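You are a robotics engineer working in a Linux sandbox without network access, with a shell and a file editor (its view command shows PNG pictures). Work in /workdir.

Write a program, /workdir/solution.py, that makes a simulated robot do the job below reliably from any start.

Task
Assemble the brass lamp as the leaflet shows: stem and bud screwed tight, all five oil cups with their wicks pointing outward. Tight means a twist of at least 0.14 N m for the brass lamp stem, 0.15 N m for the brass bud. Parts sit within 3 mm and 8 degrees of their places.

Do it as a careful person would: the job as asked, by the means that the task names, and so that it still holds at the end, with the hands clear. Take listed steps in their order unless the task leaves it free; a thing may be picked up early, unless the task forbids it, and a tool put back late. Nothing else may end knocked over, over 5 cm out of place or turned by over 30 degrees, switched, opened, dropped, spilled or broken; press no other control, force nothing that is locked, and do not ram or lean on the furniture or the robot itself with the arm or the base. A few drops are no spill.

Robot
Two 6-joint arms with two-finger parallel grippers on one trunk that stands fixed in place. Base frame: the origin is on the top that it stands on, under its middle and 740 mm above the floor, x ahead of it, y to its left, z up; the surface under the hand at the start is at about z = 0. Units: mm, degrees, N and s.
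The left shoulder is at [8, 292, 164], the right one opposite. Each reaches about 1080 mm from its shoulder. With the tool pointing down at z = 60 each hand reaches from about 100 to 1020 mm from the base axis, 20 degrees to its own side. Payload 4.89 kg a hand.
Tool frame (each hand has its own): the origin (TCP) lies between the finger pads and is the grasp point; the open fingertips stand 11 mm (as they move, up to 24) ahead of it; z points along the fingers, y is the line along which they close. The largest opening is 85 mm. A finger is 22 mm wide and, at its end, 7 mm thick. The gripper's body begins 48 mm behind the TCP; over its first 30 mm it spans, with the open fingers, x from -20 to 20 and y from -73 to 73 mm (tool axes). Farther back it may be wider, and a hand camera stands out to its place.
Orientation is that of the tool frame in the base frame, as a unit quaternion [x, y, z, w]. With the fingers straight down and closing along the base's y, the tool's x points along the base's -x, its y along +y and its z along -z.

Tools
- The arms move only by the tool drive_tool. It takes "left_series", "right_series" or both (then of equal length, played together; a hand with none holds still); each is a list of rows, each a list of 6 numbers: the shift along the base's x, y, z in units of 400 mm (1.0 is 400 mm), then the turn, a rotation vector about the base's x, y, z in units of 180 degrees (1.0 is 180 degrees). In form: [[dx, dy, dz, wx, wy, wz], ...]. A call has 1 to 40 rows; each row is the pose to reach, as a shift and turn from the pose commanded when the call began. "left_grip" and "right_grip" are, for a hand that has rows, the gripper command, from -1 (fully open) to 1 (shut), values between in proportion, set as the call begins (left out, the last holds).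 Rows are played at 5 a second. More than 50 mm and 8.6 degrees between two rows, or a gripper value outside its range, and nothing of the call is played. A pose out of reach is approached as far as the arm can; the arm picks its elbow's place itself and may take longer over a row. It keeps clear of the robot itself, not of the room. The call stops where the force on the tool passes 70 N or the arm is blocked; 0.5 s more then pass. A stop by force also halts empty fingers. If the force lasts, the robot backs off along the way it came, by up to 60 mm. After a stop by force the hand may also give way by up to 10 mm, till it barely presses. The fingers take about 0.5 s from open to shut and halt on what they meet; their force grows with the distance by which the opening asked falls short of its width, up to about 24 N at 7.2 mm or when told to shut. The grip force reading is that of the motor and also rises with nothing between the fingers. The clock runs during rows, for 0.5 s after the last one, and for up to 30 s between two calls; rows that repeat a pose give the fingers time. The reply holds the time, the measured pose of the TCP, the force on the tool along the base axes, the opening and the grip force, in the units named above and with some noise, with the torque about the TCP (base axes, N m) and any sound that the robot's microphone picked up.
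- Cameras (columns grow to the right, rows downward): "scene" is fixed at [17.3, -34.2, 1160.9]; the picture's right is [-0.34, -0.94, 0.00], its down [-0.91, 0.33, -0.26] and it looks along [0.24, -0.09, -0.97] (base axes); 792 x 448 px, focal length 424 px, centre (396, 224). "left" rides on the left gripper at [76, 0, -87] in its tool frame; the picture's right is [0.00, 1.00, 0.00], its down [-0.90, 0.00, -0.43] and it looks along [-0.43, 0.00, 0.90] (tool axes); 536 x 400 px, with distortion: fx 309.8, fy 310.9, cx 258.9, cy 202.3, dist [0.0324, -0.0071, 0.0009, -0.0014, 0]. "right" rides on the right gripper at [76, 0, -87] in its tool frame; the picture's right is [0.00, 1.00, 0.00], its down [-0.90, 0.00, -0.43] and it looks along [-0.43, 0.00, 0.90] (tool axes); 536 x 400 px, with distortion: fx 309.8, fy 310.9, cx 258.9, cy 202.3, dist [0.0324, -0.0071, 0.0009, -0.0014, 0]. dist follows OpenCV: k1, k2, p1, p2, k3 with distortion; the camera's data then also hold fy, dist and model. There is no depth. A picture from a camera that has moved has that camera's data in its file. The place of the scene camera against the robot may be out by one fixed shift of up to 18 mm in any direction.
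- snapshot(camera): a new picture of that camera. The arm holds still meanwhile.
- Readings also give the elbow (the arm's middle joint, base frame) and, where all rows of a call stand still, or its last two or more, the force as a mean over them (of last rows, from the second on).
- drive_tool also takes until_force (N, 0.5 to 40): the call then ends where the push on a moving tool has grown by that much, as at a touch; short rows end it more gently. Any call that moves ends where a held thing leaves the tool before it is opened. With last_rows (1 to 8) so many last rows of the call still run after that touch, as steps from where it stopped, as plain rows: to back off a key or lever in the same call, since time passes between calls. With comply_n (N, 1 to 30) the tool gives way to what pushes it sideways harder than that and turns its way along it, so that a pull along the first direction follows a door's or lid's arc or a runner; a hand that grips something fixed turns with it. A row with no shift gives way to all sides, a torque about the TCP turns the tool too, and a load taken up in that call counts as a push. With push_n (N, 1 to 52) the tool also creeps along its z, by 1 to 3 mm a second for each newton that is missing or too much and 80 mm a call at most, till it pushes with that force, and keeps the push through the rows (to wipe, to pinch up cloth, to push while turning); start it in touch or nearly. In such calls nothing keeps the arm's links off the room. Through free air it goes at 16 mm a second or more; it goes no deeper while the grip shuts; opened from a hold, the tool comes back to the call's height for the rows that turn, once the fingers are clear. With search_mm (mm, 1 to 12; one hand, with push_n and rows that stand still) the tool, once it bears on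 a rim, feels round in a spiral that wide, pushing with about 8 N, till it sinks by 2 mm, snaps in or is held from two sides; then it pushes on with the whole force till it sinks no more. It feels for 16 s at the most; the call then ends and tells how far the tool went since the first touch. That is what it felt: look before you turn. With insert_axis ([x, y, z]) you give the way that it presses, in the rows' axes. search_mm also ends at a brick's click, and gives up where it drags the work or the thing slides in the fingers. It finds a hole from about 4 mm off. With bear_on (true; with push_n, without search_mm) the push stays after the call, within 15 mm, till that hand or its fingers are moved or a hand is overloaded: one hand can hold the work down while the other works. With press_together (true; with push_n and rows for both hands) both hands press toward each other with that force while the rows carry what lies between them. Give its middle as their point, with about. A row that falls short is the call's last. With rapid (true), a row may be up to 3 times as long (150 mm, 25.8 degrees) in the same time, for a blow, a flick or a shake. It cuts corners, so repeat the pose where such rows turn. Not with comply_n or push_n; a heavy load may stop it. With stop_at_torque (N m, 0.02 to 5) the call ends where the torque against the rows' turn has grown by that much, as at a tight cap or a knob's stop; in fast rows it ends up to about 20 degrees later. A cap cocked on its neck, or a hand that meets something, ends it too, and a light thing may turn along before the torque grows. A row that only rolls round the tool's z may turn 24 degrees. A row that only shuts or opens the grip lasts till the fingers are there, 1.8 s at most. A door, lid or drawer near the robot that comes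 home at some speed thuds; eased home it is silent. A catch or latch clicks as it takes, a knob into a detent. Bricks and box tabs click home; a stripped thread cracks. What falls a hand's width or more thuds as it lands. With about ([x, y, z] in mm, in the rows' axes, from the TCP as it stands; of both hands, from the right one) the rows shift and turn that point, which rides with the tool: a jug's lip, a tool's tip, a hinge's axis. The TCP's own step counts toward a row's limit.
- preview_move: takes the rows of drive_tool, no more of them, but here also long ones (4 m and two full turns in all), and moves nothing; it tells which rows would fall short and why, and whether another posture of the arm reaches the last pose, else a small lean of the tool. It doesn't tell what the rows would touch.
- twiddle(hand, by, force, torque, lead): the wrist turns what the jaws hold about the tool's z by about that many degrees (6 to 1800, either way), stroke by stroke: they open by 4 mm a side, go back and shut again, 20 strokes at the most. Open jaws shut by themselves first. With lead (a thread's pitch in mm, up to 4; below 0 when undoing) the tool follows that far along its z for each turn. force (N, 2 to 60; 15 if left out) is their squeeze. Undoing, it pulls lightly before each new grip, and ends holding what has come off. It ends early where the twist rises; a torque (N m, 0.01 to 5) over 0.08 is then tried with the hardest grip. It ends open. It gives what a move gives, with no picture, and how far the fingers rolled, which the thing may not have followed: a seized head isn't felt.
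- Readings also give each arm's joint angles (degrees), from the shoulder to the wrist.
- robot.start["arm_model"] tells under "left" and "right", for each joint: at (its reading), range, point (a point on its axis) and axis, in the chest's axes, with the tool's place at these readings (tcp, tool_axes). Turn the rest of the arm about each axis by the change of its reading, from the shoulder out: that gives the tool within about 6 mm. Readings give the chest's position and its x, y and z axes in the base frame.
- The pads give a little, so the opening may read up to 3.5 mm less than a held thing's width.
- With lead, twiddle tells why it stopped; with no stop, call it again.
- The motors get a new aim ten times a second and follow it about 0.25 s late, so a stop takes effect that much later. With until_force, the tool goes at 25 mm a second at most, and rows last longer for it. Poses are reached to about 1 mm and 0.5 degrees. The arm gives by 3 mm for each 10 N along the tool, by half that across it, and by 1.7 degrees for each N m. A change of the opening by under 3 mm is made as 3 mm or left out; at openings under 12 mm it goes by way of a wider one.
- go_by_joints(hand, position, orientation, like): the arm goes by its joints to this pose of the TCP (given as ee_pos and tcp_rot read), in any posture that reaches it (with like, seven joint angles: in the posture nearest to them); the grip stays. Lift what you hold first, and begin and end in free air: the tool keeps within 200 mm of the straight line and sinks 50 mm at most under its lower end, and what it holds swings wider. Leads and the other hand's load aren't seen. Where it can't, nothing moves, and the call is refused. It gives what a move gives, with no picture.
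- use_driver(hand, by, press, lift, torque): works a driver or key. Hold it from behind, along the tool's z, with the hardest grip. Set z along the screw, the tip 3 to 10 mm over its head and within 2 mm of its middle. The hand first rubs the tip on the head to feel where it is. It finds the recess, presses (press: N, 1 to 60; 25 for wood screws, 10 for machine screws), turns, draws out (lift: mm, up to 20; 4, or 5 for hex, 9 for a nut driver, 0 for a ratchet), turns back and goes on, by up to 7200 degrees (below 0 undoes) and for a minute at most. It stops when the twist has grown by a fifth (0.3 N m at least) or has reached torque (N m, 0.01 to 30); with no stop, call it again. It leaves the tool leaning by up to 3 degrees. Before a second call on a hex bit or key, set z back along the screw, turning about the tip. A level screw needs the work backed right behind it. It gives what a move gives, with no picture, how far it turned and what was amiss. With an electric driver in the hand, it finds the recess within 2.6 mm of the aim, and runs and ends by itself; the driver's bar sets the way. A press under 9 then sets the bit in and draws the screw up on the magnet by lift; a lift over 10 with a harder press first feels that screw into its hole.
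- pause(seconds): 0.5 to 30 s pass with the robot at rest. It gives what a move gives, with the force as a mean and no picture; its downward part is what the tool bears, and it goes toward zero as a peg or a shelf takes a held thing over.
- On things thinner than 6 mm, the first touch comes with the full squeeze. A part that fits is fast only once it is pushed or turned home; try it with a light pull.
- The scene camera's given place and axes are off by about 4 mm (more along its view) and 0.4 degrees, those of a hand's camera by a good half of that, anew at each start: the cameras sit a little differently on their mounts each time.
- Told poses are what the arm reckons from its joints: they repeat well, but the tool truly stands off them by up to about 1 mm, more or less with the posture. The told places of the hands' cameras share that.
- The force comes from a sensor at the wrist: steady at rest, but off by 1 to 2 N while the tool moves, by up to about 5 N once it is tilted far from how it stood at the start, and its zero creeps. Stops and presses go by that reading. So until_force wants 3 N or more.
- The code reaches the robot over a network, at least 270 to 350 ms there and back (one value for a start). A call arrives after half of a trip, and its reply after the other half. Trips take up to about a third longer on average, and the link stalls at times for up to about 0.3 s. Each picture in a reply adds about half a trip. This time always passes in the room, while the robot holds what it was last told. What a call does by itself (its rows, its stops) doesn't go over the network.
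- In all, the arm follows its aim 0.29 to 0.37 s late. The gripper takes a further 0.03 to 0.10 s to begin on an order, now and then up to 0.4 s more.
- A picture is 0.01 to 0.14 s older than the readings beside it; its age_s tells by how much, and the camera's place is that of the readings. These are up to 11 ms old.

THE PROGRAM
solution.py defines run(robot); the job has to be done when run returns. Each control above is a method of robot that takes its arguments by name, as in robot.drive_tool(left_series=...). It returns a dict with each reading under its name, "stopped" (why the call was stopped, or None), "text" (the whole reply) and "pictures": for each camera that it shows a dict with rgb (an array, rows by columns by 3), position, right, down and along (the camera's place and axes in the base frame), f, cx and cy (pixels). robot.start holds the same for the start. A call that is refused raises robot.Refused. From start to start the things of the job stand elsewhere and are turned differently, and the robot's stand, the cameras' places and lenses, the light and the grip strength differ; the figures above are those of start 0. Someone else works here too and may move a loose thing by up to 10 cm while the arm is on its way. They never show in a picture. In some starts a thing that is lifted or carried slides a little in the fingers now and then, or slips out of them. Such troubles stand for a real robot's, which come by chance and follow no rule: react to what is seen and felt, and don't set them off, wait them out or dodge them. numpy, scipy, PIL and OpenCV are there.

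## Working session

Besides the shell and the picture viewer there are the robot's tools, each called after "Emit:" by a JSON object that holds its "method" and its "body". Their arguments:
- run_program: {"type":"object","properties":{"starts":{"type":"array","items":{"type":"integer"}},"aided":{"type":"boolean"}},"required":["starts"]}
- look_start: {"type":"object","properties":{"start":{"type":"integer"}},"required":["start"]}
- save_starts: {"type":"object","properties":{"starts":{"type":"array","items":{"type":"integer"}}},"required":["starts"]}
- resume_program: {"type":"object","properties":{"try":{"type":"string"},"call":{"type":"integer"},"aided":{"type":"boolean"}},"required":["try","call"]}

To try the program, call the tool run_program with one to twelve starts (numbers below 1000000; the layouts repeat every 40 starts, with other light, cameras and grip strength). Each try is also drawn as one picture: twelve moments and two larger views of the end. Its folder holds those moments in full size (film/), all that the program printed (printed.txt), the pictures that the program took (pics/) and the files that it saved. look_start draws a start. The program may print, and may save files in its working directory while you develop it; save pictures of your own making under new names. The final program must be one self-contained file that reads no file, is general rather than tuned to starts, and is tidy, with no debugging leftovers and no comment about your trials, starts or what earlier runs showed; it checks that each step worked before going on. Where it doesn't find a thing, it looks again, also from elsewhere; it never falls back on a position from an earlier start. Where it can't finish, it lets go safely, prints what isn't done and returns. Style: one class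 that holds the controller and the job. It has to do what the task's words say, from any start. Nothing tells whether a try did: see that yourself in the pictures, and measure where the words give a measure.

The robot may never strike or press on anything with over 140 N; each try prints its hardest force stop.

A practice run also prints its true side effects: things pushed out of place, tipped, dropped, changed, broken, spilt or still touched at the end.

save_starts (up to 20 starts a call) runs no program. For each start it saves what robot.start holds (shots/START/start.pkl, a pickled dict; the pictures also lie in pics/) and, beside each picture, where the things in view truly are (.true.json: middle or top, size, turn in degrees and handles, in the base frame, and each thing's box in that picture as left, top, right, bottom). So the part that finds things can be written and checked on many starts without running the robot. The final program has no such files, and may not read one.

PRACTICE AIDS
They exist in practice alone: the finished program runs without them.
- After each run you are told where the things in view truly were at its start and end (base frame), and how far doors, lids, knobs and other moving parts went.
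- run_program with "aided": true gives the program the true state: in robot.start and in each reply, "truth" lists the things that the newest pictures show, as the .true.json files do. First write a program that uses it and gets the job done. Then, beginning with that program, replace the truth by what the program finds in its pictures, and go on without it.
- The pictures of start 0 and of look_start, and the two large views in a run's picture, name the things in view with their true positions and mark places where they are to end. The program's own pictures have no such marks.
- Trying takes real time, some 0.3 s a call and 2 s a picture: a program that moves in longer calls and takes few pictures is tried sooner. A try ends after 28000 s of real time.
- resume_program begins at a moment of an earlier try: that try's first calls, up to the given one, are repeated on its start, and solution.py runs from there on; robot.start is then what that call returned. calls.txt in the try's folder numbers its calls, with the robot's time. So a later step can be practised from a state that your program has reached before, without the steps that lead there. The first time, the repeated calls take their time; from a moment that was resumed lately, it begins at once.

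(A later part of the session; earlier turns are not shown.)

```bash
cd /workdir && cat src/d_motion.py
```

```text
# ---------------------------------------------------------------- ways to hold a part

# The height on the part at which the pads touch, its width there, the openings to come with, how far the
# fingertips may reach past that height, the headings of the jaws, and how much a grip of that family is disliked.
ALL_ROUND = range(0, 360, 15)
GRIP_FAMILIES = {
    "stem": [(66, 30, (48,), (18, 11, 6), ALL_ROUND, 0)],
    "bracket": [(20, 30, (48,), (6, 2), ALL_ROUND, 0)],
    "bud": [(20, 26, (44, 37), (11, 7, 3), ALL_ROUND, 0)],
    "cup": [(26, 42, (58, 51), (15, 10, 5), [angle for angle in ALL_ROUND if abs(wrap(angle, 180)) <= 45], 0),
            (26, 51, (66, 60), (15, 10, 5), (90, 270), 12),
            (5, 8, (24,), (4,), range(0, 360, 30), 40)],
}


@functools.cache
def grips_for(kind):
    """The ways to hold a part, each with the tool's pose in the part's frame."""
    grips, top = [], shape_of(kind).skin[:, 2].max()
    for height, width, openings, bites, headings, dislike in GRIP_FAMILIES[kind]:
        for opening, bite, angle, pitch in itertools.product(openings, bites, headings, range(-180, 180, 15)):
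            pose = shift(4.5 * (width > 45), 0, height) @ turn(Z, angle) @ turn(Y, pitch) @ DOWN
            beside_spout = abs(wrap(angle, 180)) ** 2 / 300 if kind == "cup" and width == 42 else 0
            grips.append(SimpleNamespace(
                pose=pose @ shift(0, 0, bite - fingertip(width)), width=width, opening=opening, pitch=pitch,
                advance=fingertip(width) - fingertip(opening), way=max(bite + top - height + 22, 60),
                cost=dislike + beside_spout + (pitch / 15) ** 2 + bites[0] - bite + openings[0] - opening))
    return grips


# ---------------------------------------------------------------- the job

PARTS = ("stem", "bracket", "bud") + ("cup",) * 5
THREADED, PITCH = ("stem", "bud"), 1.25
RUN_DOWN_TORQUE, FINAL_TORQUE = 0.2, 0.26
# Heights over its seat at which a part stands on the rim, is surely in the hole, and is as deep as it goes unturned.
DEPTHS = {"stem": (11, 8, 5.5), "bracket": (36, 20, 0), "bud": (10, 7.7, 5.5), "cup": (11.4, 8, 0)}
FEELING = [radius * level(angle)[:2] for radius, angles in
           ((0, [0]), (1.3, (0, 180, 60, 240, 120, 300)), (2.4, range(30, 390, 40))) for angle in angles]

# The qualities of fit that are asked for, and how far things may be from where they are expected.
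LIKELY, GOOD, SURE = 0.22, 0.3, 0.4
ON_TABLE = np.array([0.1, 0.1, 4, 2, 2, 0.4])
GRIPPED, SLID = np.array([0.5, 1, 1.5, 1, 0.8, 0.25]), np.array([4, 6, 6, 5, 0.8, 3])
OVERVIEW = [(300, 260, 20), (300, -80, 20), (300, -400, 20)]
NOOKS = [(80, -170, 20), (520, -330, 20), (200, -560, 20), (470, 0, 20), (100, 170, 20), (520, 330, 20), (200, 520, 20),
         (-60, -250, 20), (-60, 250, 20)]

ROBOT_GAP, ROOM_GAP = 42.0, 25.0
TIGHT = (1.5, 5.0)
PARKED = np.array([0.0, -5.0, 52.0, 47.0, 90.0, 0.0])
SWINGS = (0.0, 60.0)
# Halfway along a route: the share of the swing that is done, that of the other joints, and how far the arm is drawn in.
DETOURS = [(0.5, 0.5, 0), (0.5, 0.5, 0.5), (0.8, 0, 0), (0.2, 1, 0), (0.1, 0.5, 1), (0.9, 0.5, 1)]


class LampAssembler:
    """Drives the two arms, keeps track of what stands on the table and assembles the lamp."""

    def __init__(self, robot):
        self.robot = robot
        self.reading = robot.start
        self.scenery, self.loose, self.lamp = [], [], None
        self.mishaps = []
        self.active, self.swing = HANDS[0], 0
        self.arms = {}
        for hand in HANDS:
            base = np.add(robot.start["chest position"], robot.start["arm_model"][hand]["point"][0])
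            self.arms[hand] = SimpleNamespace(
                side=-np.sign(base[1]), base=base, grip=None, gripped=None, held=None, correction=np.eye(4), slack=3.0,
                mount=invert(self.tool(hand)) @ camera_pose(robot.start["pictures"][hand]))

    # ------------------------------------------------------------ readings and plain moves

    def tool(self, hand):
        pose = shift(self.reading[hand + "_ee_pos"])
        pose[:3, :3] = Rotation.from_quat(self.reading[hand + "_tcp_rot"]).as_matrix()
        return pose

    def joints(self, hand):
        return np.delete(self.reading[hand + "_joint angles"], 2)

    def opening(self, hand):
        return self.reading[hand + "_opening"]

    def force(self, hand):
        return np.array(self.reading[hand + "_contact_force"])

    def play(self, hand, poses, opening=None, **options):
        """One call of drive_tool; tells whether the hand got to the last pose."""
        start = self.tool(hand)
        options[hand + "_series"] = [[*((pose[:3, 3] - start[:3, 3]) / 400), *(rotation_between(start, pose) / 180)]
                                     for pose in poses]
        if opening is not None:
            options[hand + "_grip"] = float(np.clip(1 - 2 * opening / FULL_OPENING, -1, 1))
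        self.reading = self.robot.drive_tool(**options)
        end = self.tool(hand)
        return (not self.reading["stopped"] and length(end[:3, 3] - poses[-1][:3, 3]) < 4
                and length(rotation_between(end, poses[-1])) < 2.5)

    def follow(self, hand, poses, **options):
        """Plays poses, and the way between them, in as many calls as they need."""
        poses = list(poses)
        while poses:
            start = self.tool(hand)
            poses[:1] = self.line(start, poses[0], 49)
            count = len(list(itertools.takewhile(lambda pose: length(rotation_between(start, pose)) < 165, poses[:40])))
            if not self.play(hand, poses[:count], **options):
                return False
            poses = poses[count:]
        return True

    @staticmethod
    def line(start, end, step=45.0):
        count = max(length(end[:3, 3] - start[:3, 3]) / step, length(rotation_between(start, end)) / 8, 1)
        return [blend(start, end, share) for share in np.linspace(0, 1, int(np.ceil(count)) + 1)[1:]]

    def slide(self, hand, goal, step, **options):
        """Moves a hand along a straight line, by a step each row."""
        return self.follow(hand, self.line(self.tool(hand), goal, step) + [goal], **options)

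    def set_jaws(self, hand, opening):
        self.play(hand, [self.tool(hand)] * 3, opening)

    # ------------------------------------------------------------ keeping clear

    def things(self, but=None):
        return [thing for thing in self.scenery + self.loose + [self.lamp] if thing and thing is not but]

    def room_distance(self, points, but=None):
        """The distance from points to the table, the wall behind it and the things on it, exact up to 100 mm."""
        wall = max([thing.pose[0, 3] + LEAFLET_DEPTH + 45 for thing in self.scenery if thing.kind == "leaflet"] + [700])
        distance = np.minimum(points[..., 2], wall - points[..., 0])
        for thing in self.things(but):
            near = length(points - middle_of(thing)) < thing.shape.size + 100
            distance[near] = np.minimum(distance[near], thing_distance(thing, points[near]))
        return distance

    def room_gap(self, hand, joints, opening, held=None, but=None):
        """For each posture, how far the arm, the gripper and its load stay from everything in the room."""
        at = arm_points(self.arms[hand], joints)
        points = gripper_points(round(opening))
        if held:
            points = np.vstack([points, carry(held.pose, held.shape.points[::2])])
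        gap = self.room_distance(carry(at.tool, points), but).min(1)
        links = arm_links(at)[3:]
        centres = np.stack([np.linspace(start, end, 7, axis=1) for start, end, _ in links], 1)
        radii = np.array([radius for _, _, radius in links])
        return np.minimum(gap, (self.room_distance(centres, but).min(2) - radii - 10).min(1))

    def robot_gap(self, hand, joints, opening, other_joints):
        """For each posture, how far the arm stays from its own root, the mast and the other arm."""
        at, other = arm_points(self.arms[hand], joints), arm_points(self.arms[OTHER[hand]], other_joints)
        links, counts = arm_links(at), (3, 8, 3, 8, 3, 3, 3)
        wide, half = 45 + 0.12 * opening, opening / 2
        balls = np.array([(0, 0, -65, 35), (0, wide, -60, 20), (0, -wide, -60, 20), (80, 0, -100, 30),
                          (0, half, -15, 18), (0, -half, -15, 18), (0, half, 10, 12), (0, -half, 10, 12)])
        centres = np.concatenate([np.linspace(start, end, count, axis=1) for (start, end, _), count in zip(links[2:], counts)]
                                 + [carry(at.tool, balls[:, :3])], 1)
        radii = np.hstack([np.repeat([radius for _, _, radius in links[2:]], counts), balls[:, 3]])
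        other_hand = [(*carry(other.tool[0], ends), 30) for ends in
                      ([(0, 45, -60), (0, 45, 10)], [(0, -45, -60), (0, -45, 10)], [(0, 0, -100), (80, 0, -100)])]
        gaps = [(capsule_distance(centres, *link) - radii).min(1) for link in MAST + arm_links(other) + other_hand]
        gaps += [(capsule_distance(centres[:, -17:], start[:, None], end[:, None], radius) - radii[-17:]).min(1)
                 for start, end, radius in links[:4]]
        return np.min(gaps, 0)

    def strain(self, hand, tools, opening, room, held=None, but=None):
        """How awkward each tool pose is, for each swing of the other arm; infinite where it can't be taken.

        Room is the least and the comfortable distance from the things around.
        """
        tools = np.reshape(tools, (-1, 4, 4))
        joints, good = arm_joints(self.arms[hand], tools)
        strain = np.full((len(SWINGS), len(tools)), np.inf)
        if good.any():
            gap = self.room_gap(hand, joints[good], opening, held, but)
            strain[:, good] = np.where(gap < room[0], np.inf, 15 * np.maximum(room[1] - gap, 0) / np.ptp(room))
            good = np.isfinite(strain[0])
        for k, swing in enumerate(SWINGS if good.any() else ()):
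            gap = self.robot_gap(hand, joints[good], opening, self.parked(swing))
            strain[k, good] += np.where(gap < 18, np.inf, (np.maximum(52 - gap, 0) / 3) ** 2) + 8 * bool(swing)
        for other, pose in self.mishaps:
            apart = length(tools[:, :3, 3] - pose[:3, 3]) / 40 + length((tools - pose)[:, :3, :3].reshape(-1, 9))
            strain += 60 * np.exp(-2 * apart ** 2) * (other == hand)
        excess = joints[:, 0] / 2 - 25, np.abs(joints[:, 4] - 90) - 55, np.abs(joints[:, 5]) - 135
        return strain + np.maximum(excess, 0).sum(0)

    def route(self, hand, goal, opening):
        """Tool poses that lead to the goal by the joints, over or round whatever is in the way, or None."""
        arm, start, routes = self.arms[hand], self.tool(hand), [(-np.inf, None)]
        heights = [0] + [height for height in (150, 210, 270, 340, 430, 540) if height > min(start[2, 3], goal[2, 3]) + 20]
        for (swung, moved, drawn_in), height in itertools.product(DETOURS, heights):
            ends = [shift(0, 0, max(height - pose[2, 3], 0)) @ pose for pose in (start, goal)]
            rise = self.line(start, ends[0]) if height > start[2, 3] else []
            descent = self.line(ends[1], goal) if height > goal[2, 3] else []
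            (first, last), reached = arm_joints(arm, ends)
            if height and not reached.all():
                continue
            middle = first + (last - first) * (swung, moved, moved, moved, moved, 0.5)
            middle[1:5] += drawn_in * (PARKED - middle)[1:5]
            poses = rise + self.joint_line(hand, [first, middle, last], ends) + descent
            margin = self.route_margin(hand, [start] + poses, opening, len(rise), len(descent))
            if margin >= 0:
                return poses
            routes.append((margin, poses))
        margin, poses = max(routes, key=lambda entry: entry[0])
        return poses if margin > -10 else None

    def joint_line(self, hand, postures, ends):
        """The rows of a move that leads through some postures from one tool pose to another."""
        fine = arm_points(self.arms[hand], np.vstack([np.linspace(a, b, 60) for a, b in zip(postures, postures[1:])])).tool
        turned = np.degrees(Rotation.from_matrix(fine[1:, :3, :3] @ fine[:-1, :3, :3].transpose(0, 2, 1)).magnitude())
        rows = np.cumsum(np.maximum(length(np.diff(fine[:, :3, 3], axis=0)) / 42, turned / 7.2))
        marks = np.searchsorted(rows, np.linspace(0, rows[-1], int(rows[-1]) + 2)[1:-1]) + 1
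        poses = [ends[0], *fine[marks], ends[1]]
        return [pose for a, b in zip(poses, poses[1:]) for pose in self.line(a, b, 49)]

    def route_margin(self, hand, poses, opening, rising, descending):
        """How much room a route has to spare; its ends may be as tight as the poses it joins."""
        dense = np.array([pose for a, b in zip(poses, poses[1:]) for pose in (a, blend(a, b, 0.5))] + poses[-1:])
        joints, reached = arm_joints(self.arms[hand], dense)
        if not reached[2:].all():
            return -np.inf
        room = self.room_gap(hand, joints, opening, self.arms[hand].held)
        robot = self.robot_gap(hand, joints, opening, self.joints(OTHER[hand]))
        from_start, to_goal = (length(dense[:, :3, 3] - dense[end, :3, 3]) for end in (0, -1))
        index = np.arange(len(dense))
        from_start[index <= 2 * rising] = to_goal[index >= len(dense) - 1 - 2 * descending] = 0
        spare = room - np.minimum(ROOM_GAP, np.minimum(room[0] + from_start / 4, room[-1] + to_goal / 4) - 1)
        robot -= np.minimum(ROBOT_GAP, np.minimum(robot[0] + from_start / 8, robot[-1] + to_goal / 8) - 4)
        return min(np.where(room < 8, 10 * spare, spare).min(), robot.min())

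    def travel(self, hand, goal, opening=None):
        """Moves a hand through free air; tells whether it got there, and remembers the goal if it didn't."""
        poses = self.route(hand, goal, max(opening or 0, self.opening(hand)))
        if poses and self.follow(hand, poses + [goal], opening=opening):
            return True
        self.mishaps.append((hand, goal))
        return False

    @staticmethod
    def parked(swing):
        return PARKED + (swing, 0, 0, 0, 0, 0)

    def is_parked(self, hand, swing):
        return np.abs(self.joints(hand) - self.parked(swing))[:5].max() < 4

    def park(self, hand, swing=0.0):
        """Raises an arm out of the other's way, swung toward the middle by so many degrees."""
        for _ in range(3):
            joints = self.parked(swing)
            joints[5] = np.clip(self.joints(hand)[5], -100, 100)
            if self.is_parked(hand, swing) or self.travel(hand, arm_points(self.arms[hand], joints).tool[0]):
                return True
            self.slide(hand, shift(0, 0, 30) @ self.tool(hand) @ shift(0, 0, -30), 5, until_force=10)
        return False

    def visit(self, hand, swing, goal, opening):
        """Takes a hand to a pose after the other arm has made room, with one of the SWINGS."""
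        other = OTHER[hand]
        if not self.is_parked(other, SWINGS[swing]):
            if not (self.park(self.active) and self.park(OTHER[self.active]) and self.park(other, SWINGS[swing])):
                return False
        self.active, self.swing = hand, swing
        return self.travel(hand, goal, opening)
```

```bash
cd /workdir && cat src/e_job.py
```

```text
    # ------------------------------------------------------------ looking

    def look(self, hand):
        """A view from a hand's camera, with the robot's own parts masked."""
        arm, other = self.arms[hand], OTHER[hand]
        picture = self.robot.snapshot(camera=hand)["pictures"][hand]
        view = make_view(picture, camera_pose(picture) @ arm.correction, arm.slack)
        view.arm, view.tool = arm, camera_pose(picture) @ invert(arm.mount)
        links = (MAST + arm_links(arm_points(arm, self.joints(hand)))[:6]
                 + arm_links(arm_points(self.arms[other], self.joints(other))))
        hide(view, [carry(view.tool, block) for block in finger_blocks(self.opening(hand))]
             + [np.vstack([start + radius * BALL, end + radius * BALL]) for start, end, radius in links])
        return view

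    def outlooks(self, hand, spot, distance, dips, but):
        """Tool poses from which a hand's camera sees a spot: their bearings, postures and costs for each swing."""
        arm, sights, tools = self.arms[hand], grid(distance * np.array([1, 1.35]), range(0, 360, 20), dips), []
        for reach, bearing, dip in sights:
            camera = shift(spot) @ turn(Z, bearing + 90) @ turn(X, 90 + dip) @ shift(0, 0, -reach) @ turn(X, -8)
            tools.append(camera @ invert(arm.mount))
        tools = np.array(tools)
        joints = arm_joints(arm, tools)[0]
        probes = spot + np.array([0 * X, X, -X, Y, -Y]) * distance / 12
        rays = np.linspace(probes, carry(tools, [arm.mount[:3, 3]]), 24, axis=2)[:, :, 2:]
        blocked = self.room_distance(rays, but) < 3
        for start, end, radius in (MAST + arm_links(arm_points(arm, joints))[:6]
                                   + arm_links(arm_points(self.arms[OTHER[hand]], self.parked(0)))[:4]):
            blocked |= capsule_distance(rays, start.reshape(-1, 1, 1, 3), end.reshape(-1, 1, 1, 3), radius) < 10
        costs = 60 * blocked.any(2).mean(1) + 40 * (sights[:, 0] / distance - 1) + np.abs(sights[:, 2] - dips[0]) / 3
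        return SimpleNamespace(hand=hand, tools=tools, joints=joints, bearings=sights[:, 1],
                               costs=costs + self.strain(hand, tools, FULL_OPENING, (20, 35)))

    def look_round(self, spot, distance, count, dips=(58, 70, 45, 32), hands=HANDS, but=None):
        """Views of a spot from several sides."""
        choices, views = [self.outlooks(hand, np.array(spot, float), distance, dips, but) for hand in hands], []
        for _ in range(count + 4):
            costs = np.array([choice.costs + 14 * (choice.hand != self.active)
                              + (np.abs(choice.joints - self.joints(choice.hand)) * (1, 1, 1, 1, 1, 0.6)).max(1) / 15
                              for choice in choices])
            which, swing, index = np.unravel_index(costs.argmin(), costs.shape)
            if len(views) == count or np.isinf(costs.min()):
                break
            choice = choices[which]
            if self.visit(choice.hand, swing, choice.tools[index], FULL_OPENING):
                views.append(self.look(choice.hand))
            for other in choices:
                apart = np.abs(wrap(other.bearings - choice.bearings[index]))
                other.costs += np.maximum(60 - apart, 0) + np.maximum(min(320 / count, 120) - apart, 0) / 4
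        return views

    def locate_lamp(self, views):
        """Updates the lamp's pose, also if it has been moved; tells whether the views show it."""
        lamp = track(self.lamp, views, ON_TABLE, 2)
        if lamp.quality < GOOD:
            moved = find_lamp(lamp.kind, views, lamp.pose[:3, 3], 120)
            lamp = moved if moved.quality > 1.25 * lamp.quality else lamp
        if lamp.quality > LIKELY:
            self.lamp = make_thing(lamp.kind, lamp.pose)
        return lamp.quality > LIKELY

    def calibrate(self, hand):
        """Finds how a camera really sits on its hand, from views of the foot from four sides."""
        arm = self.arms[hand]
        for _ in range(3):
            views = self.look_round(middle_of(self.lamp), 250, 4, (70, 58), (hand,))
            if len(views) > 2 and self.locate_lamp(views):
                foot = fit(self.lamp, [altered(view, slack=0.5) for view in views], (0.1, 0.1, 1, 30, 30, 0.1),
                           (6, 5, 4, 3, 2, 2, 1.5, 1, 1, 1), shift(self.lamp.pose[:2, 3], 0), (0.2, 0.2, 0.2, 3, 3, 3))
                if foot.quality > GOOD:
                    self.lamp, arm.correction, arm.slack = make_thing(foot.kind, foot.pose), foot.mount_error, 0.5
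                    return

    def unmounted(self):
        """The kinds of the parts that are still to go on the lamp, in their order."""
        return PARTS[len(self.lamp.kind) - 1:] if self.lamp else PARTS

    def unfound(self):
        found = [part.kind for part in self.loose]
        return [kind for kind in dict.fromkeys(self.unmounted()) if found.count(kind) < self.unmounted().count(kind)]

    def take_stock(self, views):
        """Forgets the loose parts that the views show to be gone, and recognises the ones that are new."""
        self.loose = [part for part in self.loose if brass_share(part, views) > 0.5]
        tried = []
        while self.unfound():
            shown = [screened(view, self.things()) for view in views]
            spots = [spot for spot in brass_spots(shown, self.lamp) if all(length(spot - old) > 12 for old in tried)]
            if not spots or len(tried) > 20:
                break
            for spot in spots:
                near = best_views(shown, spot)
                if len(near) > 1 and self.unfound() and all(thing_distance(part, spot) > 12 for part in self.loose):
                    floors = (-2, 26) if spot[2] < 100 else (105, 160)
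                    part = max((recognise(kind, near, spot, max(14, 0.4 * shape_of(kind).size), floors)
                                for kind in self.unfound()), key=lambda thing: thing.evidence)
                    if part.evidence > (10 if part.quality > GOOD else 20):
                        self.loose.append(make_thing(part.kind, part.pose))
            tried += spots

    def survey(self, dips):
        """Looks the whole table over from high up; tells whether the lamp's foot is there."""
        views = [screened(view, []) for spot in OVERVIEW for view in self.look_round(spot, 500, 2, dips)]
        lamps = (find_lamp(self.lamp.kind if self.lamp else (("foot", 0),), best_views(views, spot), spot, 50)
                 for spot in brass_spots(views, None)[:3] if best_views(views, spot))
        lamp = next((lamp for lamp in lamps if lamp.quality > LIKELY), None)
        if lamp:
            self.lamp = make_thing(lamp.kind, lamp.pose)
            for hand in (self.active, OTHER[self.active]):
                if self.arms[hand].slack > 1:
                    self.calibrate(hand)
            for view in views:
                view.pose, view.slack = view.tool @ view.arm.mount @ view.arm.correction, view.arm.slack + 0.7
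            self.scenery = find_flat("board", views, 2) + find_flat("leaflet", views, 1)
            self.take_stock(views)
        return lamp is not None

    def examine(self, part):
        """A part's pose from two close views, or None if it isn't where it was thought to be."""
        middle, floor = middle_of(part), carry(part.pose, part.shape.points)[:, 2].min()
        views = self.look_round(middle, 150 + 0.8 * part.shape.size, 2, but=part)
        if len(views) < 2:
            return None
        if length((middle - self.lamp.pose[:3, 3])[:2]) < 100:
            self.locate_lamp([screened(view, [part]) for view in views])
        views = [screened(view, self.things(part)) for view in views]
        seen = recognise(part.kind, views, middle, 14, (max(floor - 12, -2), floor + 10))
        return make_thing(seen.kind, seen.pose) if seen.quality > LIKELY else None

    def find(self, kind):
        """A loose part of a kind, freshly examined; where it is missing, the search widens step by step."""
        places = [None] + NOOKS + [None]
        for _ in range(len(places) + 12):
            part = next((part for part in self.loose if part.kind == kind), None)
            if part:
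                seen = self.examine(part)
                self.loose = [other for other in self.loose if other is not part]
                if seen:
                    self.loose.insert(0, seen)
                    return seen
                x, y, z = middle_of(part)
                places.insert(0, (x, y, 20 + z / 4))
            elif not places:
                break
            elif spot := places.pop(0):
                views = self.look_round(spot, 330, 3, (50, 35, 65))
                if views and length(np.subtract(spot, self.lamp.pose[:3, 3])) < 200:
                    self.locate_lamp(views)
                if views:
                    self.take_stock(views)
            else:
                self.survey((60, 72) if places else (50, 80))
        return None

    # ------------------------------------------------------------ planning

    def lamp_seats(self, held):
        """The poses in which a held part may go on the lamp."""
        if held.kind == "cup":
            return [self.lamp.pose @ seat_of("cup", socket) for socket in range(5) if ("cup", socket) not in self.lamp.kind]
        yaws = range(-180, 180, 72 if held.kind == "bracket" else 30)
        return [shift(self.lamp.pose[:2, 3], SEAT_HEIGHTS[held.kind]) @ turn(Z, yaw) for yaw in yaws]

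    def table_seats(self, held):
        """Poses on free parts of the table, as near to upright as the grip on a held part allows."""
        spots, grip = grid(range(170, 440, 30), range(-330, 331, 30), [15]), invert(held.pose)
        free = np.min([thing_distance(thing, spots) for thing in self.things()], 0)
        spots = spots[np.argsort(length(spots - (300, 0, 0)) / 20 - np.minimum(free, held.shape.size + 45))[:3]]
        attitude = turn(unit(np.cross(Z, grip[:3, 2])), max(lean(grip @ DOWN) - 50, 0))
        attitude[2, 3] = -carry(attitude, held.shape.points)[:, 2].min()
        return [shift(spot[:2], 0) @ turn(Z, yaw) @ attitude for spot in spots for yaw in range(0, 360, 45)]

    def seat_strain(self, hand, grip, tools):
        """How awkward it is, for each swing, to come down to each tool pose, let go and draw back."""
        ways = [tools @ shift(0, 0, grip.advance), tools @ shift(0, 0, -25), tools @ shift(0, 0, -grip.way),
                shift(0, 0, 25) @ tools, shift(0, 0, 75) @ tools]
        return self.strain(hand, ways, grip.opening, TIGHT).reshape(len(SWINGS), len(ways), -1).max(1)

    def plan(self, part, seats_for=None, grips=None, limit=np.inf):
        """The easiest way to take hold of a part and to bring it to one of the seats, or None."""
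        grips = grips or grips_for(part.kind)
        tools = part.pose @ np.array([grip.pose for grip in grips])
        tilts, options = lean(tools @ DOWN), []
        for hand in HANDS:
            joints, good = arm_joints(self.arms[hand], tools)
            costs = (tilts / 15) ** 2 + np.abs(joints[:, 5]) / 40 + 5 * (hand != self.active) + [grip.cost for grip in grips]
            options += [(costs[k], k, hand) for k in np.flatnonzero(good & (tilts < 68))]
        best = SimpleNamespace(cost=limit, hand=None)
        for cost, k, hand in sorted(options):
            if cost >= best.cost - 3:
                break
            grip = grips[k]
            way = np.array([tools[k] @ shift(0, 0, z) for z in (grip.advance, -12, -25, -40, -grip.way)])
            fingers = carry(way, gripper_points(grip.opening))
            if fingers[..., 2].min() < TIGHT[0] or thing_distance(part, fingers).min() < 1:
                continue
            costs = cost + self.strain(hand, [*way, shift(0, 0, 20) @ way[3]], grip.opening, TIGHT, but=part).max(1)
            if seats_for and costs.min() < best.cost:
                seats = np.array(seats_for(make_thing(part.kind, invert(grip.pose))))
                costs = costs + self.seat_strain(hand, grip, seats @ grip.pose).min(1)
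            if costs.min() < best.cost:
                best = SimpleNamespace(cost=costs.min(), hand=hand, swing=costs.argmin(), grip=grip, seats_for=seats_for)
        return best if best.hand else None

    def choose_seat(self, hand, seats_for):
        """The seat that is easiest for the part as it is really held, or None."""
        arm = self.arms[hand]
        if not self.still_holds(hand):
            return None
        seats = np.array(seats_for(arm.held))
        tools = seats @ invert(arm.held.pose)
        costs = self.seat_strain(hand, arm.grip, tools)[self.swing] + length(arm_joints(arm, tools)[0] - self.joints(hand)) / 30
        return seats[costs.argmin()] if np.isfinite(costs.min()) else None

    def way_out(self, part):
        """The short move along the table that leaves most room round a part."""
        directions = np.array([level(angle) for angle in range(0, 360, 20)])
        moves = directions * (30 if part.kind == "cup" else 20)
        halo = (carry(part.pose, part.shape.points[::5])[:, None] + 15 * directions[::3]).reshape(-1, 3)
        halo = halo + np.array([moves / 2, moves])[:, :, None]
        room = np.minimum(self.room_distance(halo, part), 20).mean((0, 2))
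        roots = [link for arm in self.arms.values() for link in arm_links(arm_points(arm, PARKED))[:2]]
        for link in MAST + roots:
            room += np.minimum(capsule_distance(middle_of(part) + moves, *link), 130) / 25
        return moves[room.argmax()]

    # ------------------------------------------------------------ handling

    def reach_for(self, part, plan, doubt):
        """Brings the open jaws round a part, after a last look at it; tells whether they got there."""
        hand, grip = plan.hand, plan.grip
        if not self.visit(hand, plan.swing, part.pose @ grip.pose @ shift(0, 0, -grip.way), grip.opening):
            return False
        self.arms[hand].grip = grip
        view = screened(self.look(hand), [thing for thing in self.things() if length(middle_of(thing) - middle_of(part)) > 8])
        seen = fit(part, [view], doubt, expected=part.pose)
        if seen.quality < LIKELY:
            return False
        goal = seen.pose @ grip.pose
        if self.follow(hand, [goal @ shift(0, 0, -grip.way)] * 2) and self.slide(hand, goal, 4, until_force=6):
            return True
        self.mishaps.append((hand, goal))
        self.slide(hand, goal @ shift(0, 0, -grip.way), 10)
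        return False

    def note_released(self, hand):
        """Counts the part that a hand held as loose again, where it was last."""
        arm = self.arms[hand]
        self.loose.insert(0, make_thing(arm.held.kind, self.tool(hand) @ arm.held.pose))
        arm.held = None

    def still_holds(self, hand):
        if self.arms[hand].held and self.opening(hand) < 3:
            self.note_released(hand)
        return self.arms[hand].held is not None

    def let_go(self, hand):
        """Opens the jaws and draws back."""
        grip = self.arms[hand].grip
        if self.arms[hand].held:
            self.note_released(hand)
        self.set_jaws(hand, grip.opening)
        self.slide(hand, self.tool(hand) @ shift(0, 0, -grip.way), 12)

    def track_held(self, hand, view):
        """Updates how the part sits in the jaws; tells whether the view shows that.

        One picture says little about the distance along the line of sight, so that is kept unless the part has slid.
        """
        arm = self.arms[hand]
        sight = middle_of(arm.gripped) - arm.mount[:3, 3]
        frame = turn(Y, heading(sight[[2, 0]]))
        view = altered(screened(view, [self.lamp]), pose=invert(view.tool @ frame) @ view.pose, slack=0.1)
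        gripped = make_thing(arm.gripped.kind, invert(frame) @ arm.gripped.pose)
        held = fit(gripped, [view], GRIPPED, (2, 1.5, 1, 1, 1, 1), gripped.pose)
        if held.quality < SURE:
            slid = track(gripped, [view], SLID, 8)
            if slid.quality > GOOD and slid.evidence > 1.5 * max(held.evidence, 0) + 10:
                held, arm.gripped = slid, make_thing(slid.kind, frame @ slid.pose)
        if held.quality > LIKELY:
            arm.held = make_thing(held.kind, frame @ held.pose)
        return held.quality > LIKELY

    def pick(self, part, plan):
        """Grips a part and lifts it off; tells whether it is in the jaws."""
        hand, arm = plan.hand, self.arms[plan.hand]
        if not self.reach_for(part, plan, (2, 2, 2, 1, 1, 1)):
            return False
        self.set_jaws(hand, 0)
        tool = self.tool(hand)
        if -5 < self.opening(hand) - plan.grip.width < 3:
            self.loose = [other for other in self.loose if other is not part]
            arm.held = arm.gripped = make_thing(part.kind, invert(plan.grip.pose))
            self.slide(hand, shift(0, 0, 18 if lean(part.pose) < 15 else 5) @ tool, 3, until_force=12)
            if not self.reading["stopped"]:
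                self.slide(hand, self.tool(hand) @ shift(0, 0, -45), 5, until_force=12)
            if not self.still_holds(hand) or not self.reading["stopped"]:
                return self.still_holds(hand)
            self.slide(hand, tool, 2, until_force=5)
        self.mishaps.append((hand, tool))
        self.let_go(hand)
        return False

    def drag(self, part):
        """Presses on a part with the shut fingers and draws it into the open; tells whether there was a way to."""
        move, spot = self.way_out(part), carry(part.pose, GRIP_FAMILIES[part.kind][0][0] * Z)
        attitudes = grid(range(0, 360, 30), range(-30, 31, 15))
        tools = np.array([shift(spot) @ turn(Z, yaw) @ turn(Y, tilt) @ DOWN @ shift(0, 0, -fingertip(0)) for yaw, tilt in attitudes])
        ways = [tools, shift(move) @ tools, tools @ shift(0, 0, -60), shift(move) @ tools @ shift(0, 0, -60)]
        costs = np.array([self.strain(hand, ways, 0, TIGHT, but=part).reshape(len(SWINGS), len(ways), -1).max(1)
                          + 5 * (hand != self.active) for hand in HANDS]) + (attitudes[:, 1] / 5) ** 2
        which, swing, index = np.unravel_index(costs.argmin(), costs.shape)
        hand, goal = HANDS[which], tools[index]
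        if np.isinf(costs.min()) or not self.visit(hand, swing, goal @ shift(0, 0, -60), 0):
            return False
        self.slide(hand, goal @ shift(0, 0, 12), 3, until_force=4)
        if self.reading["stopped"]:
            self.slide(hand, shift(move) @ self.tool(hand), 3, push_n=5)
            part.pose = shift(move) @ part.pose
        self.mishaps.append((hand, goal))
        self.slide(hand, self.tool(hand) @ shift(0, 0, -60), 8)
        return True

    def sight_seat(self, hand, seat):
        """From one picture, the tool pose that puts the held part on the lamp's seat nearest to a given one, or None."""
        view = self.look(hand)
        if not self.track_held(hand, view):
            return None
        held = self.arms[hand].held
        view = screened(view, [make_thing(held.kind, view.tool @ held.pose)])
        before = self.lamp.pose
        if not self.locate_lamp([view]):
            return None
        seat = shift(self.lamp.pose[:3, 3] - before[:3, 3]) @ seat
        seat = min(self.lamp_seats(held), key=lambda other: length((other - seat)[:3].ravel()))
        return seat @ invert(held.pose)

    def insert(self, hand, goal):
        """Lowers the held part by feel; tells whether it went in.

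        Where it meets a rim it tries again close by, and first the way that the rim pushes it.
        """
        rim, entered, home = DEPTHS[self.arms[hand].held.kind]
        offsets, height, pushes, free = list(FEELING), rim, 0, None
        for _ in range(len(FEELING)):
            offset = offsets.pop(0)
            raised = shift(self.tool(hand)[:2, 3] - goal[:2, 3], height + 4) @ goal
            self.follow(hand, self.line(self.tool(hand), raised, 6) + [shift(offset, height + 4) @ goal] * 2)
            free = self.force(hand) if free is None else free
            if self.still_holds(hand):
                self.slide(hand, shift(offset, -3) @ goal, 1.5, until_force=4 + 2 * pushes)
            height, aside = self.tool(hand)[2, 3] - goal[2, 3], (self.force(hand) - free)[:2]
            pushes += height < entered
            if not self.still_holds(hand) or not home + 2 < height < rim + 3 or pushes == 3:
                break
            if height < entered or length(aside) > 1.2:
                offsets.insert(0, offset + 0.6 * aside / max(length(aside), 1.5))
        return self.still_holds(hand) and height < entered

    def put_on_lamp(self, hand):
        """Carries the held part to the lamp and sets it in its seat; tells whether the hand is empty."""
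        arm = self.arms[hand]
        for _ in range(3):
            seat = self.choose_seat(hand, self.lamp_seats)
            if seat is None:
                break
            clear = self.lamp.shape.skin[:, 2].max() + 18 - seat[2, 3]
            if not self.travel(hand, shift(0, 0, clear) @ seat @ invert(arm.held.pose)):
                continue
            goal = self.sight_seat(hand, seat) if self.still_holds(hand) else None
            if goal is None or length((goal - self.tool(hand))[:2, 3]) > 15:
                continue
            rim = DEPTHS[arm.held.kind][0]
            if self.slide(hand, shift(0, 0, clear) @ goal, 5) and self.slide(hand, shift(0, 0, rim + 12) @ goal, 5, until_force=6):
                goal = self.sight_seat(hand, seat)
                if goal is not None and self.insert(hand, goal):
                    self.let_go(hand)
                    break
            self.slide(hand, shift(0, 0, 45) @ self.tool(hand), 6)
        return not self.still_holds(hand)

    def put_down(self, hand):
        """Sets the held part on a free part of the table, or else on what is below it."""
        arm = self.arms[hand]
        for _ in range(3):
            seat = self.choose_seat(hand, self.table_seats)
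            if seat is None or self.travel(hand, shift(0, 0, 45) @ seat @ invert(arm.held.pose)):
                break
        if self.still_holds(hand):
            height = carry(self.tool(hand) @ arm.held.pose, arm.held.shape.points)[:, 2].min()
            self.slide(hand, shift(0, 0, -height - 5) @ self.tool(hand), 2, until_force=4)
            self.let_go(hand)

    def bring(self, part):
        """Takes a part to the lamp or, where no grip allows that, to a better place and attitude on the table.

        Tells whether anything could be tried.
        """
        plan = self.plan(part, self.lamp_seats, limit=120)
        if not plan or plan.cost > 70:
            plan = self.plan(part, self.table_seats, limit=plan.cost - 50 if plan else np.inf) or plan
        if (not plan or plan.cost > 130) and middle_of(part)[2] < 60 and self.drag(part):
            return True
        if plan and self.pick(part, plan):
            self.track_held(plan.hand, self.look(plan.hand))
            if plan.seats_for == self.table_seats or not self.put_on_lamp(plan.hand):
                self.put_down(plan.hand)
        return plan is not None

    def twiddle(self, hand, angle, torque):
        """Turns what is between the jaws; tells whether the twist rose to the torque."""
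        self.reading = self.robot.twiddle(hand=hand, by=angle, force=20, torque=torque, lead=np.copysign(PITCH, angle))
        return "twist" in (self.reading["stopped"] or "")

    def screw(self, part, undo):
        """Screws down a part that stands on its thread, or undoes one that is cocked; tells whether it came tight."""
        upright = make_thing(part.kind, shift(self.lamp.pose[:2, 3], part.pose[2, 3]))
        known = self.loose
        self.loose = [upright if other is part else other for other in known]
        plan = self.plan(upright, grips=[grip for grip in grips_for(part.kind) if grip.pitch == 0])
        tight = False
        if plan and self.reach_for(upright, plan, (0.1, 0.1, 1, 0.7, 0.7, 1)):
            if undo:
                self.twiddle(plan.hand, -900, 2 * FINAL_TORQUE)
            elif tight := any(self.twiddle(plan.hand, 900, RUN_DOWN_TORQUE) for _ in range(3)):
                self.twiddle(plan.hand, 90, FINAL_TORQUE)
            self.let_go(plan.hand)
        self.loose = known
        return tight

    # ------------------------------------------------------------ the steps

    def misfit(self, part):
        """For the nearest free seat: its socket, and how far the part is aside, above and turned from it."""
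        sockets = [k for k in range(5 if part.kind == "cup" else 1) if (part.kind, k) not in self.lamp.kind]
        offsets = {k: invert(self.lamp.pose @ seat_of(part.kind, k)) @ part.pose for k in sockets}
        socket = min(sockets, key=lambda k: length(offsets[k][:3, 3]))
        offset = offsets[socket]
        turned = length(rotation_between(np.eye(4), offset)) if part.kind == "cup" else lean(offset)
        return SimpleNamespace(socket=socket, aside=length(offset[:2, 3]), above=offset[2, 3], turned=turned)

    def mount(self, kind):
        """Puts one more part on the lamp, looking after each move at what came of it; tells whether it sits."""
        turns, tight = 0, kind not in THREADED
        for attempt in range(1, 20):
            part = self.find(kind)
            if not part:
                break
            off = self.misfit(part)
            if off.aside < 2.5 and abs(off.above) < 2 and off.turned < 5 and tight:
                yaw = heading((part if kind == "bracket" else self.lamp).pose[:3, 0])
                self.lamp = make_thing(self.lamp.kind + ((kind, off.socket),), shift(self.lamp.pose[:3, 3]) @ turn(Z, yaw))
                self.loose = sorted(self.loose[1:], key=lambda other: length(middle_of(other) - self.lamp.pose[:3, 3]))
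                return True
            if kind in THREADED and off.aside < 4 and off.above < DEPTHS[kind][1] + 1 and off.turned < 10 and turns < 3:
                tight, turns = self.screw(part, undo=tight), turns + 1
            else:
                turns, tight = 0, kind not in THREADED
                if not self.bring(part):
                    self.loose.append(self.loose.pop(0))
                if attempt % 7 == 0:
                    self.park(self.active)
                    self.loose = []
        return False

    def inspect(self):
        """Looks the finished lamp over; cups that no longer sit right count as loose again."""
        views = self.look_round(self.lamp.pose[:3, 3] + 140 * Z, 240, 3)
        if not views or not self.locate_lamp(views):
            return
        for place in self.lamp.kind[4:]:
            seat = self.lamp.pose @ seat_of(*place)
            cup = track(make_thing("cup", seat), views, (3, 3, 8, 2, 2, 2))
            if cup.quality < LIKELY or length((cup.pose - seat)[:3, 3]) > 3 or length(rotation_between(seat, cup.pose)) > 6.5:
                self.lamp = make_thing(tuple(other for other in self.lamp.kind if other != place), self.lamp.pose)
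                self.loose.insert(0, make_thing("cup", cup.pose))

    def assemble(self):
        for hand in HANDS:
            self.slide(hand, shift(0, 0, max(400 - self.tool(hand)[2, 3], 0)) @ self.tool(hand), 45)
        if not any(self.survey(dips) for dips in ((72, 60), (60, 72), (50, 80))):
            return
        for _ in range(3):
            if not all(map(self.mount, self.unmounted())):
                return
            self.inspect()
            if not self.unmounted():
                return

    def finish(self):
        """Leaves the hands empty and clear, and says what isn't done."""
        if self.unmounted():
            print("Not done; still to go on the lamp:", ", ".join(self.unmounted()))
        else:
            print("The lamp is assembled.")
        self.put_down(self.active)
        for hand in (self.active, OTHER[self.active]):
            self.park(hand)


def run(robot):
    assembler = LampAssembler(robot)
    try:
        assembler.assemble()
    except robot.Refused as refusal:
        print("The robot refused a move:", refusal)
    assembler.finish()
```

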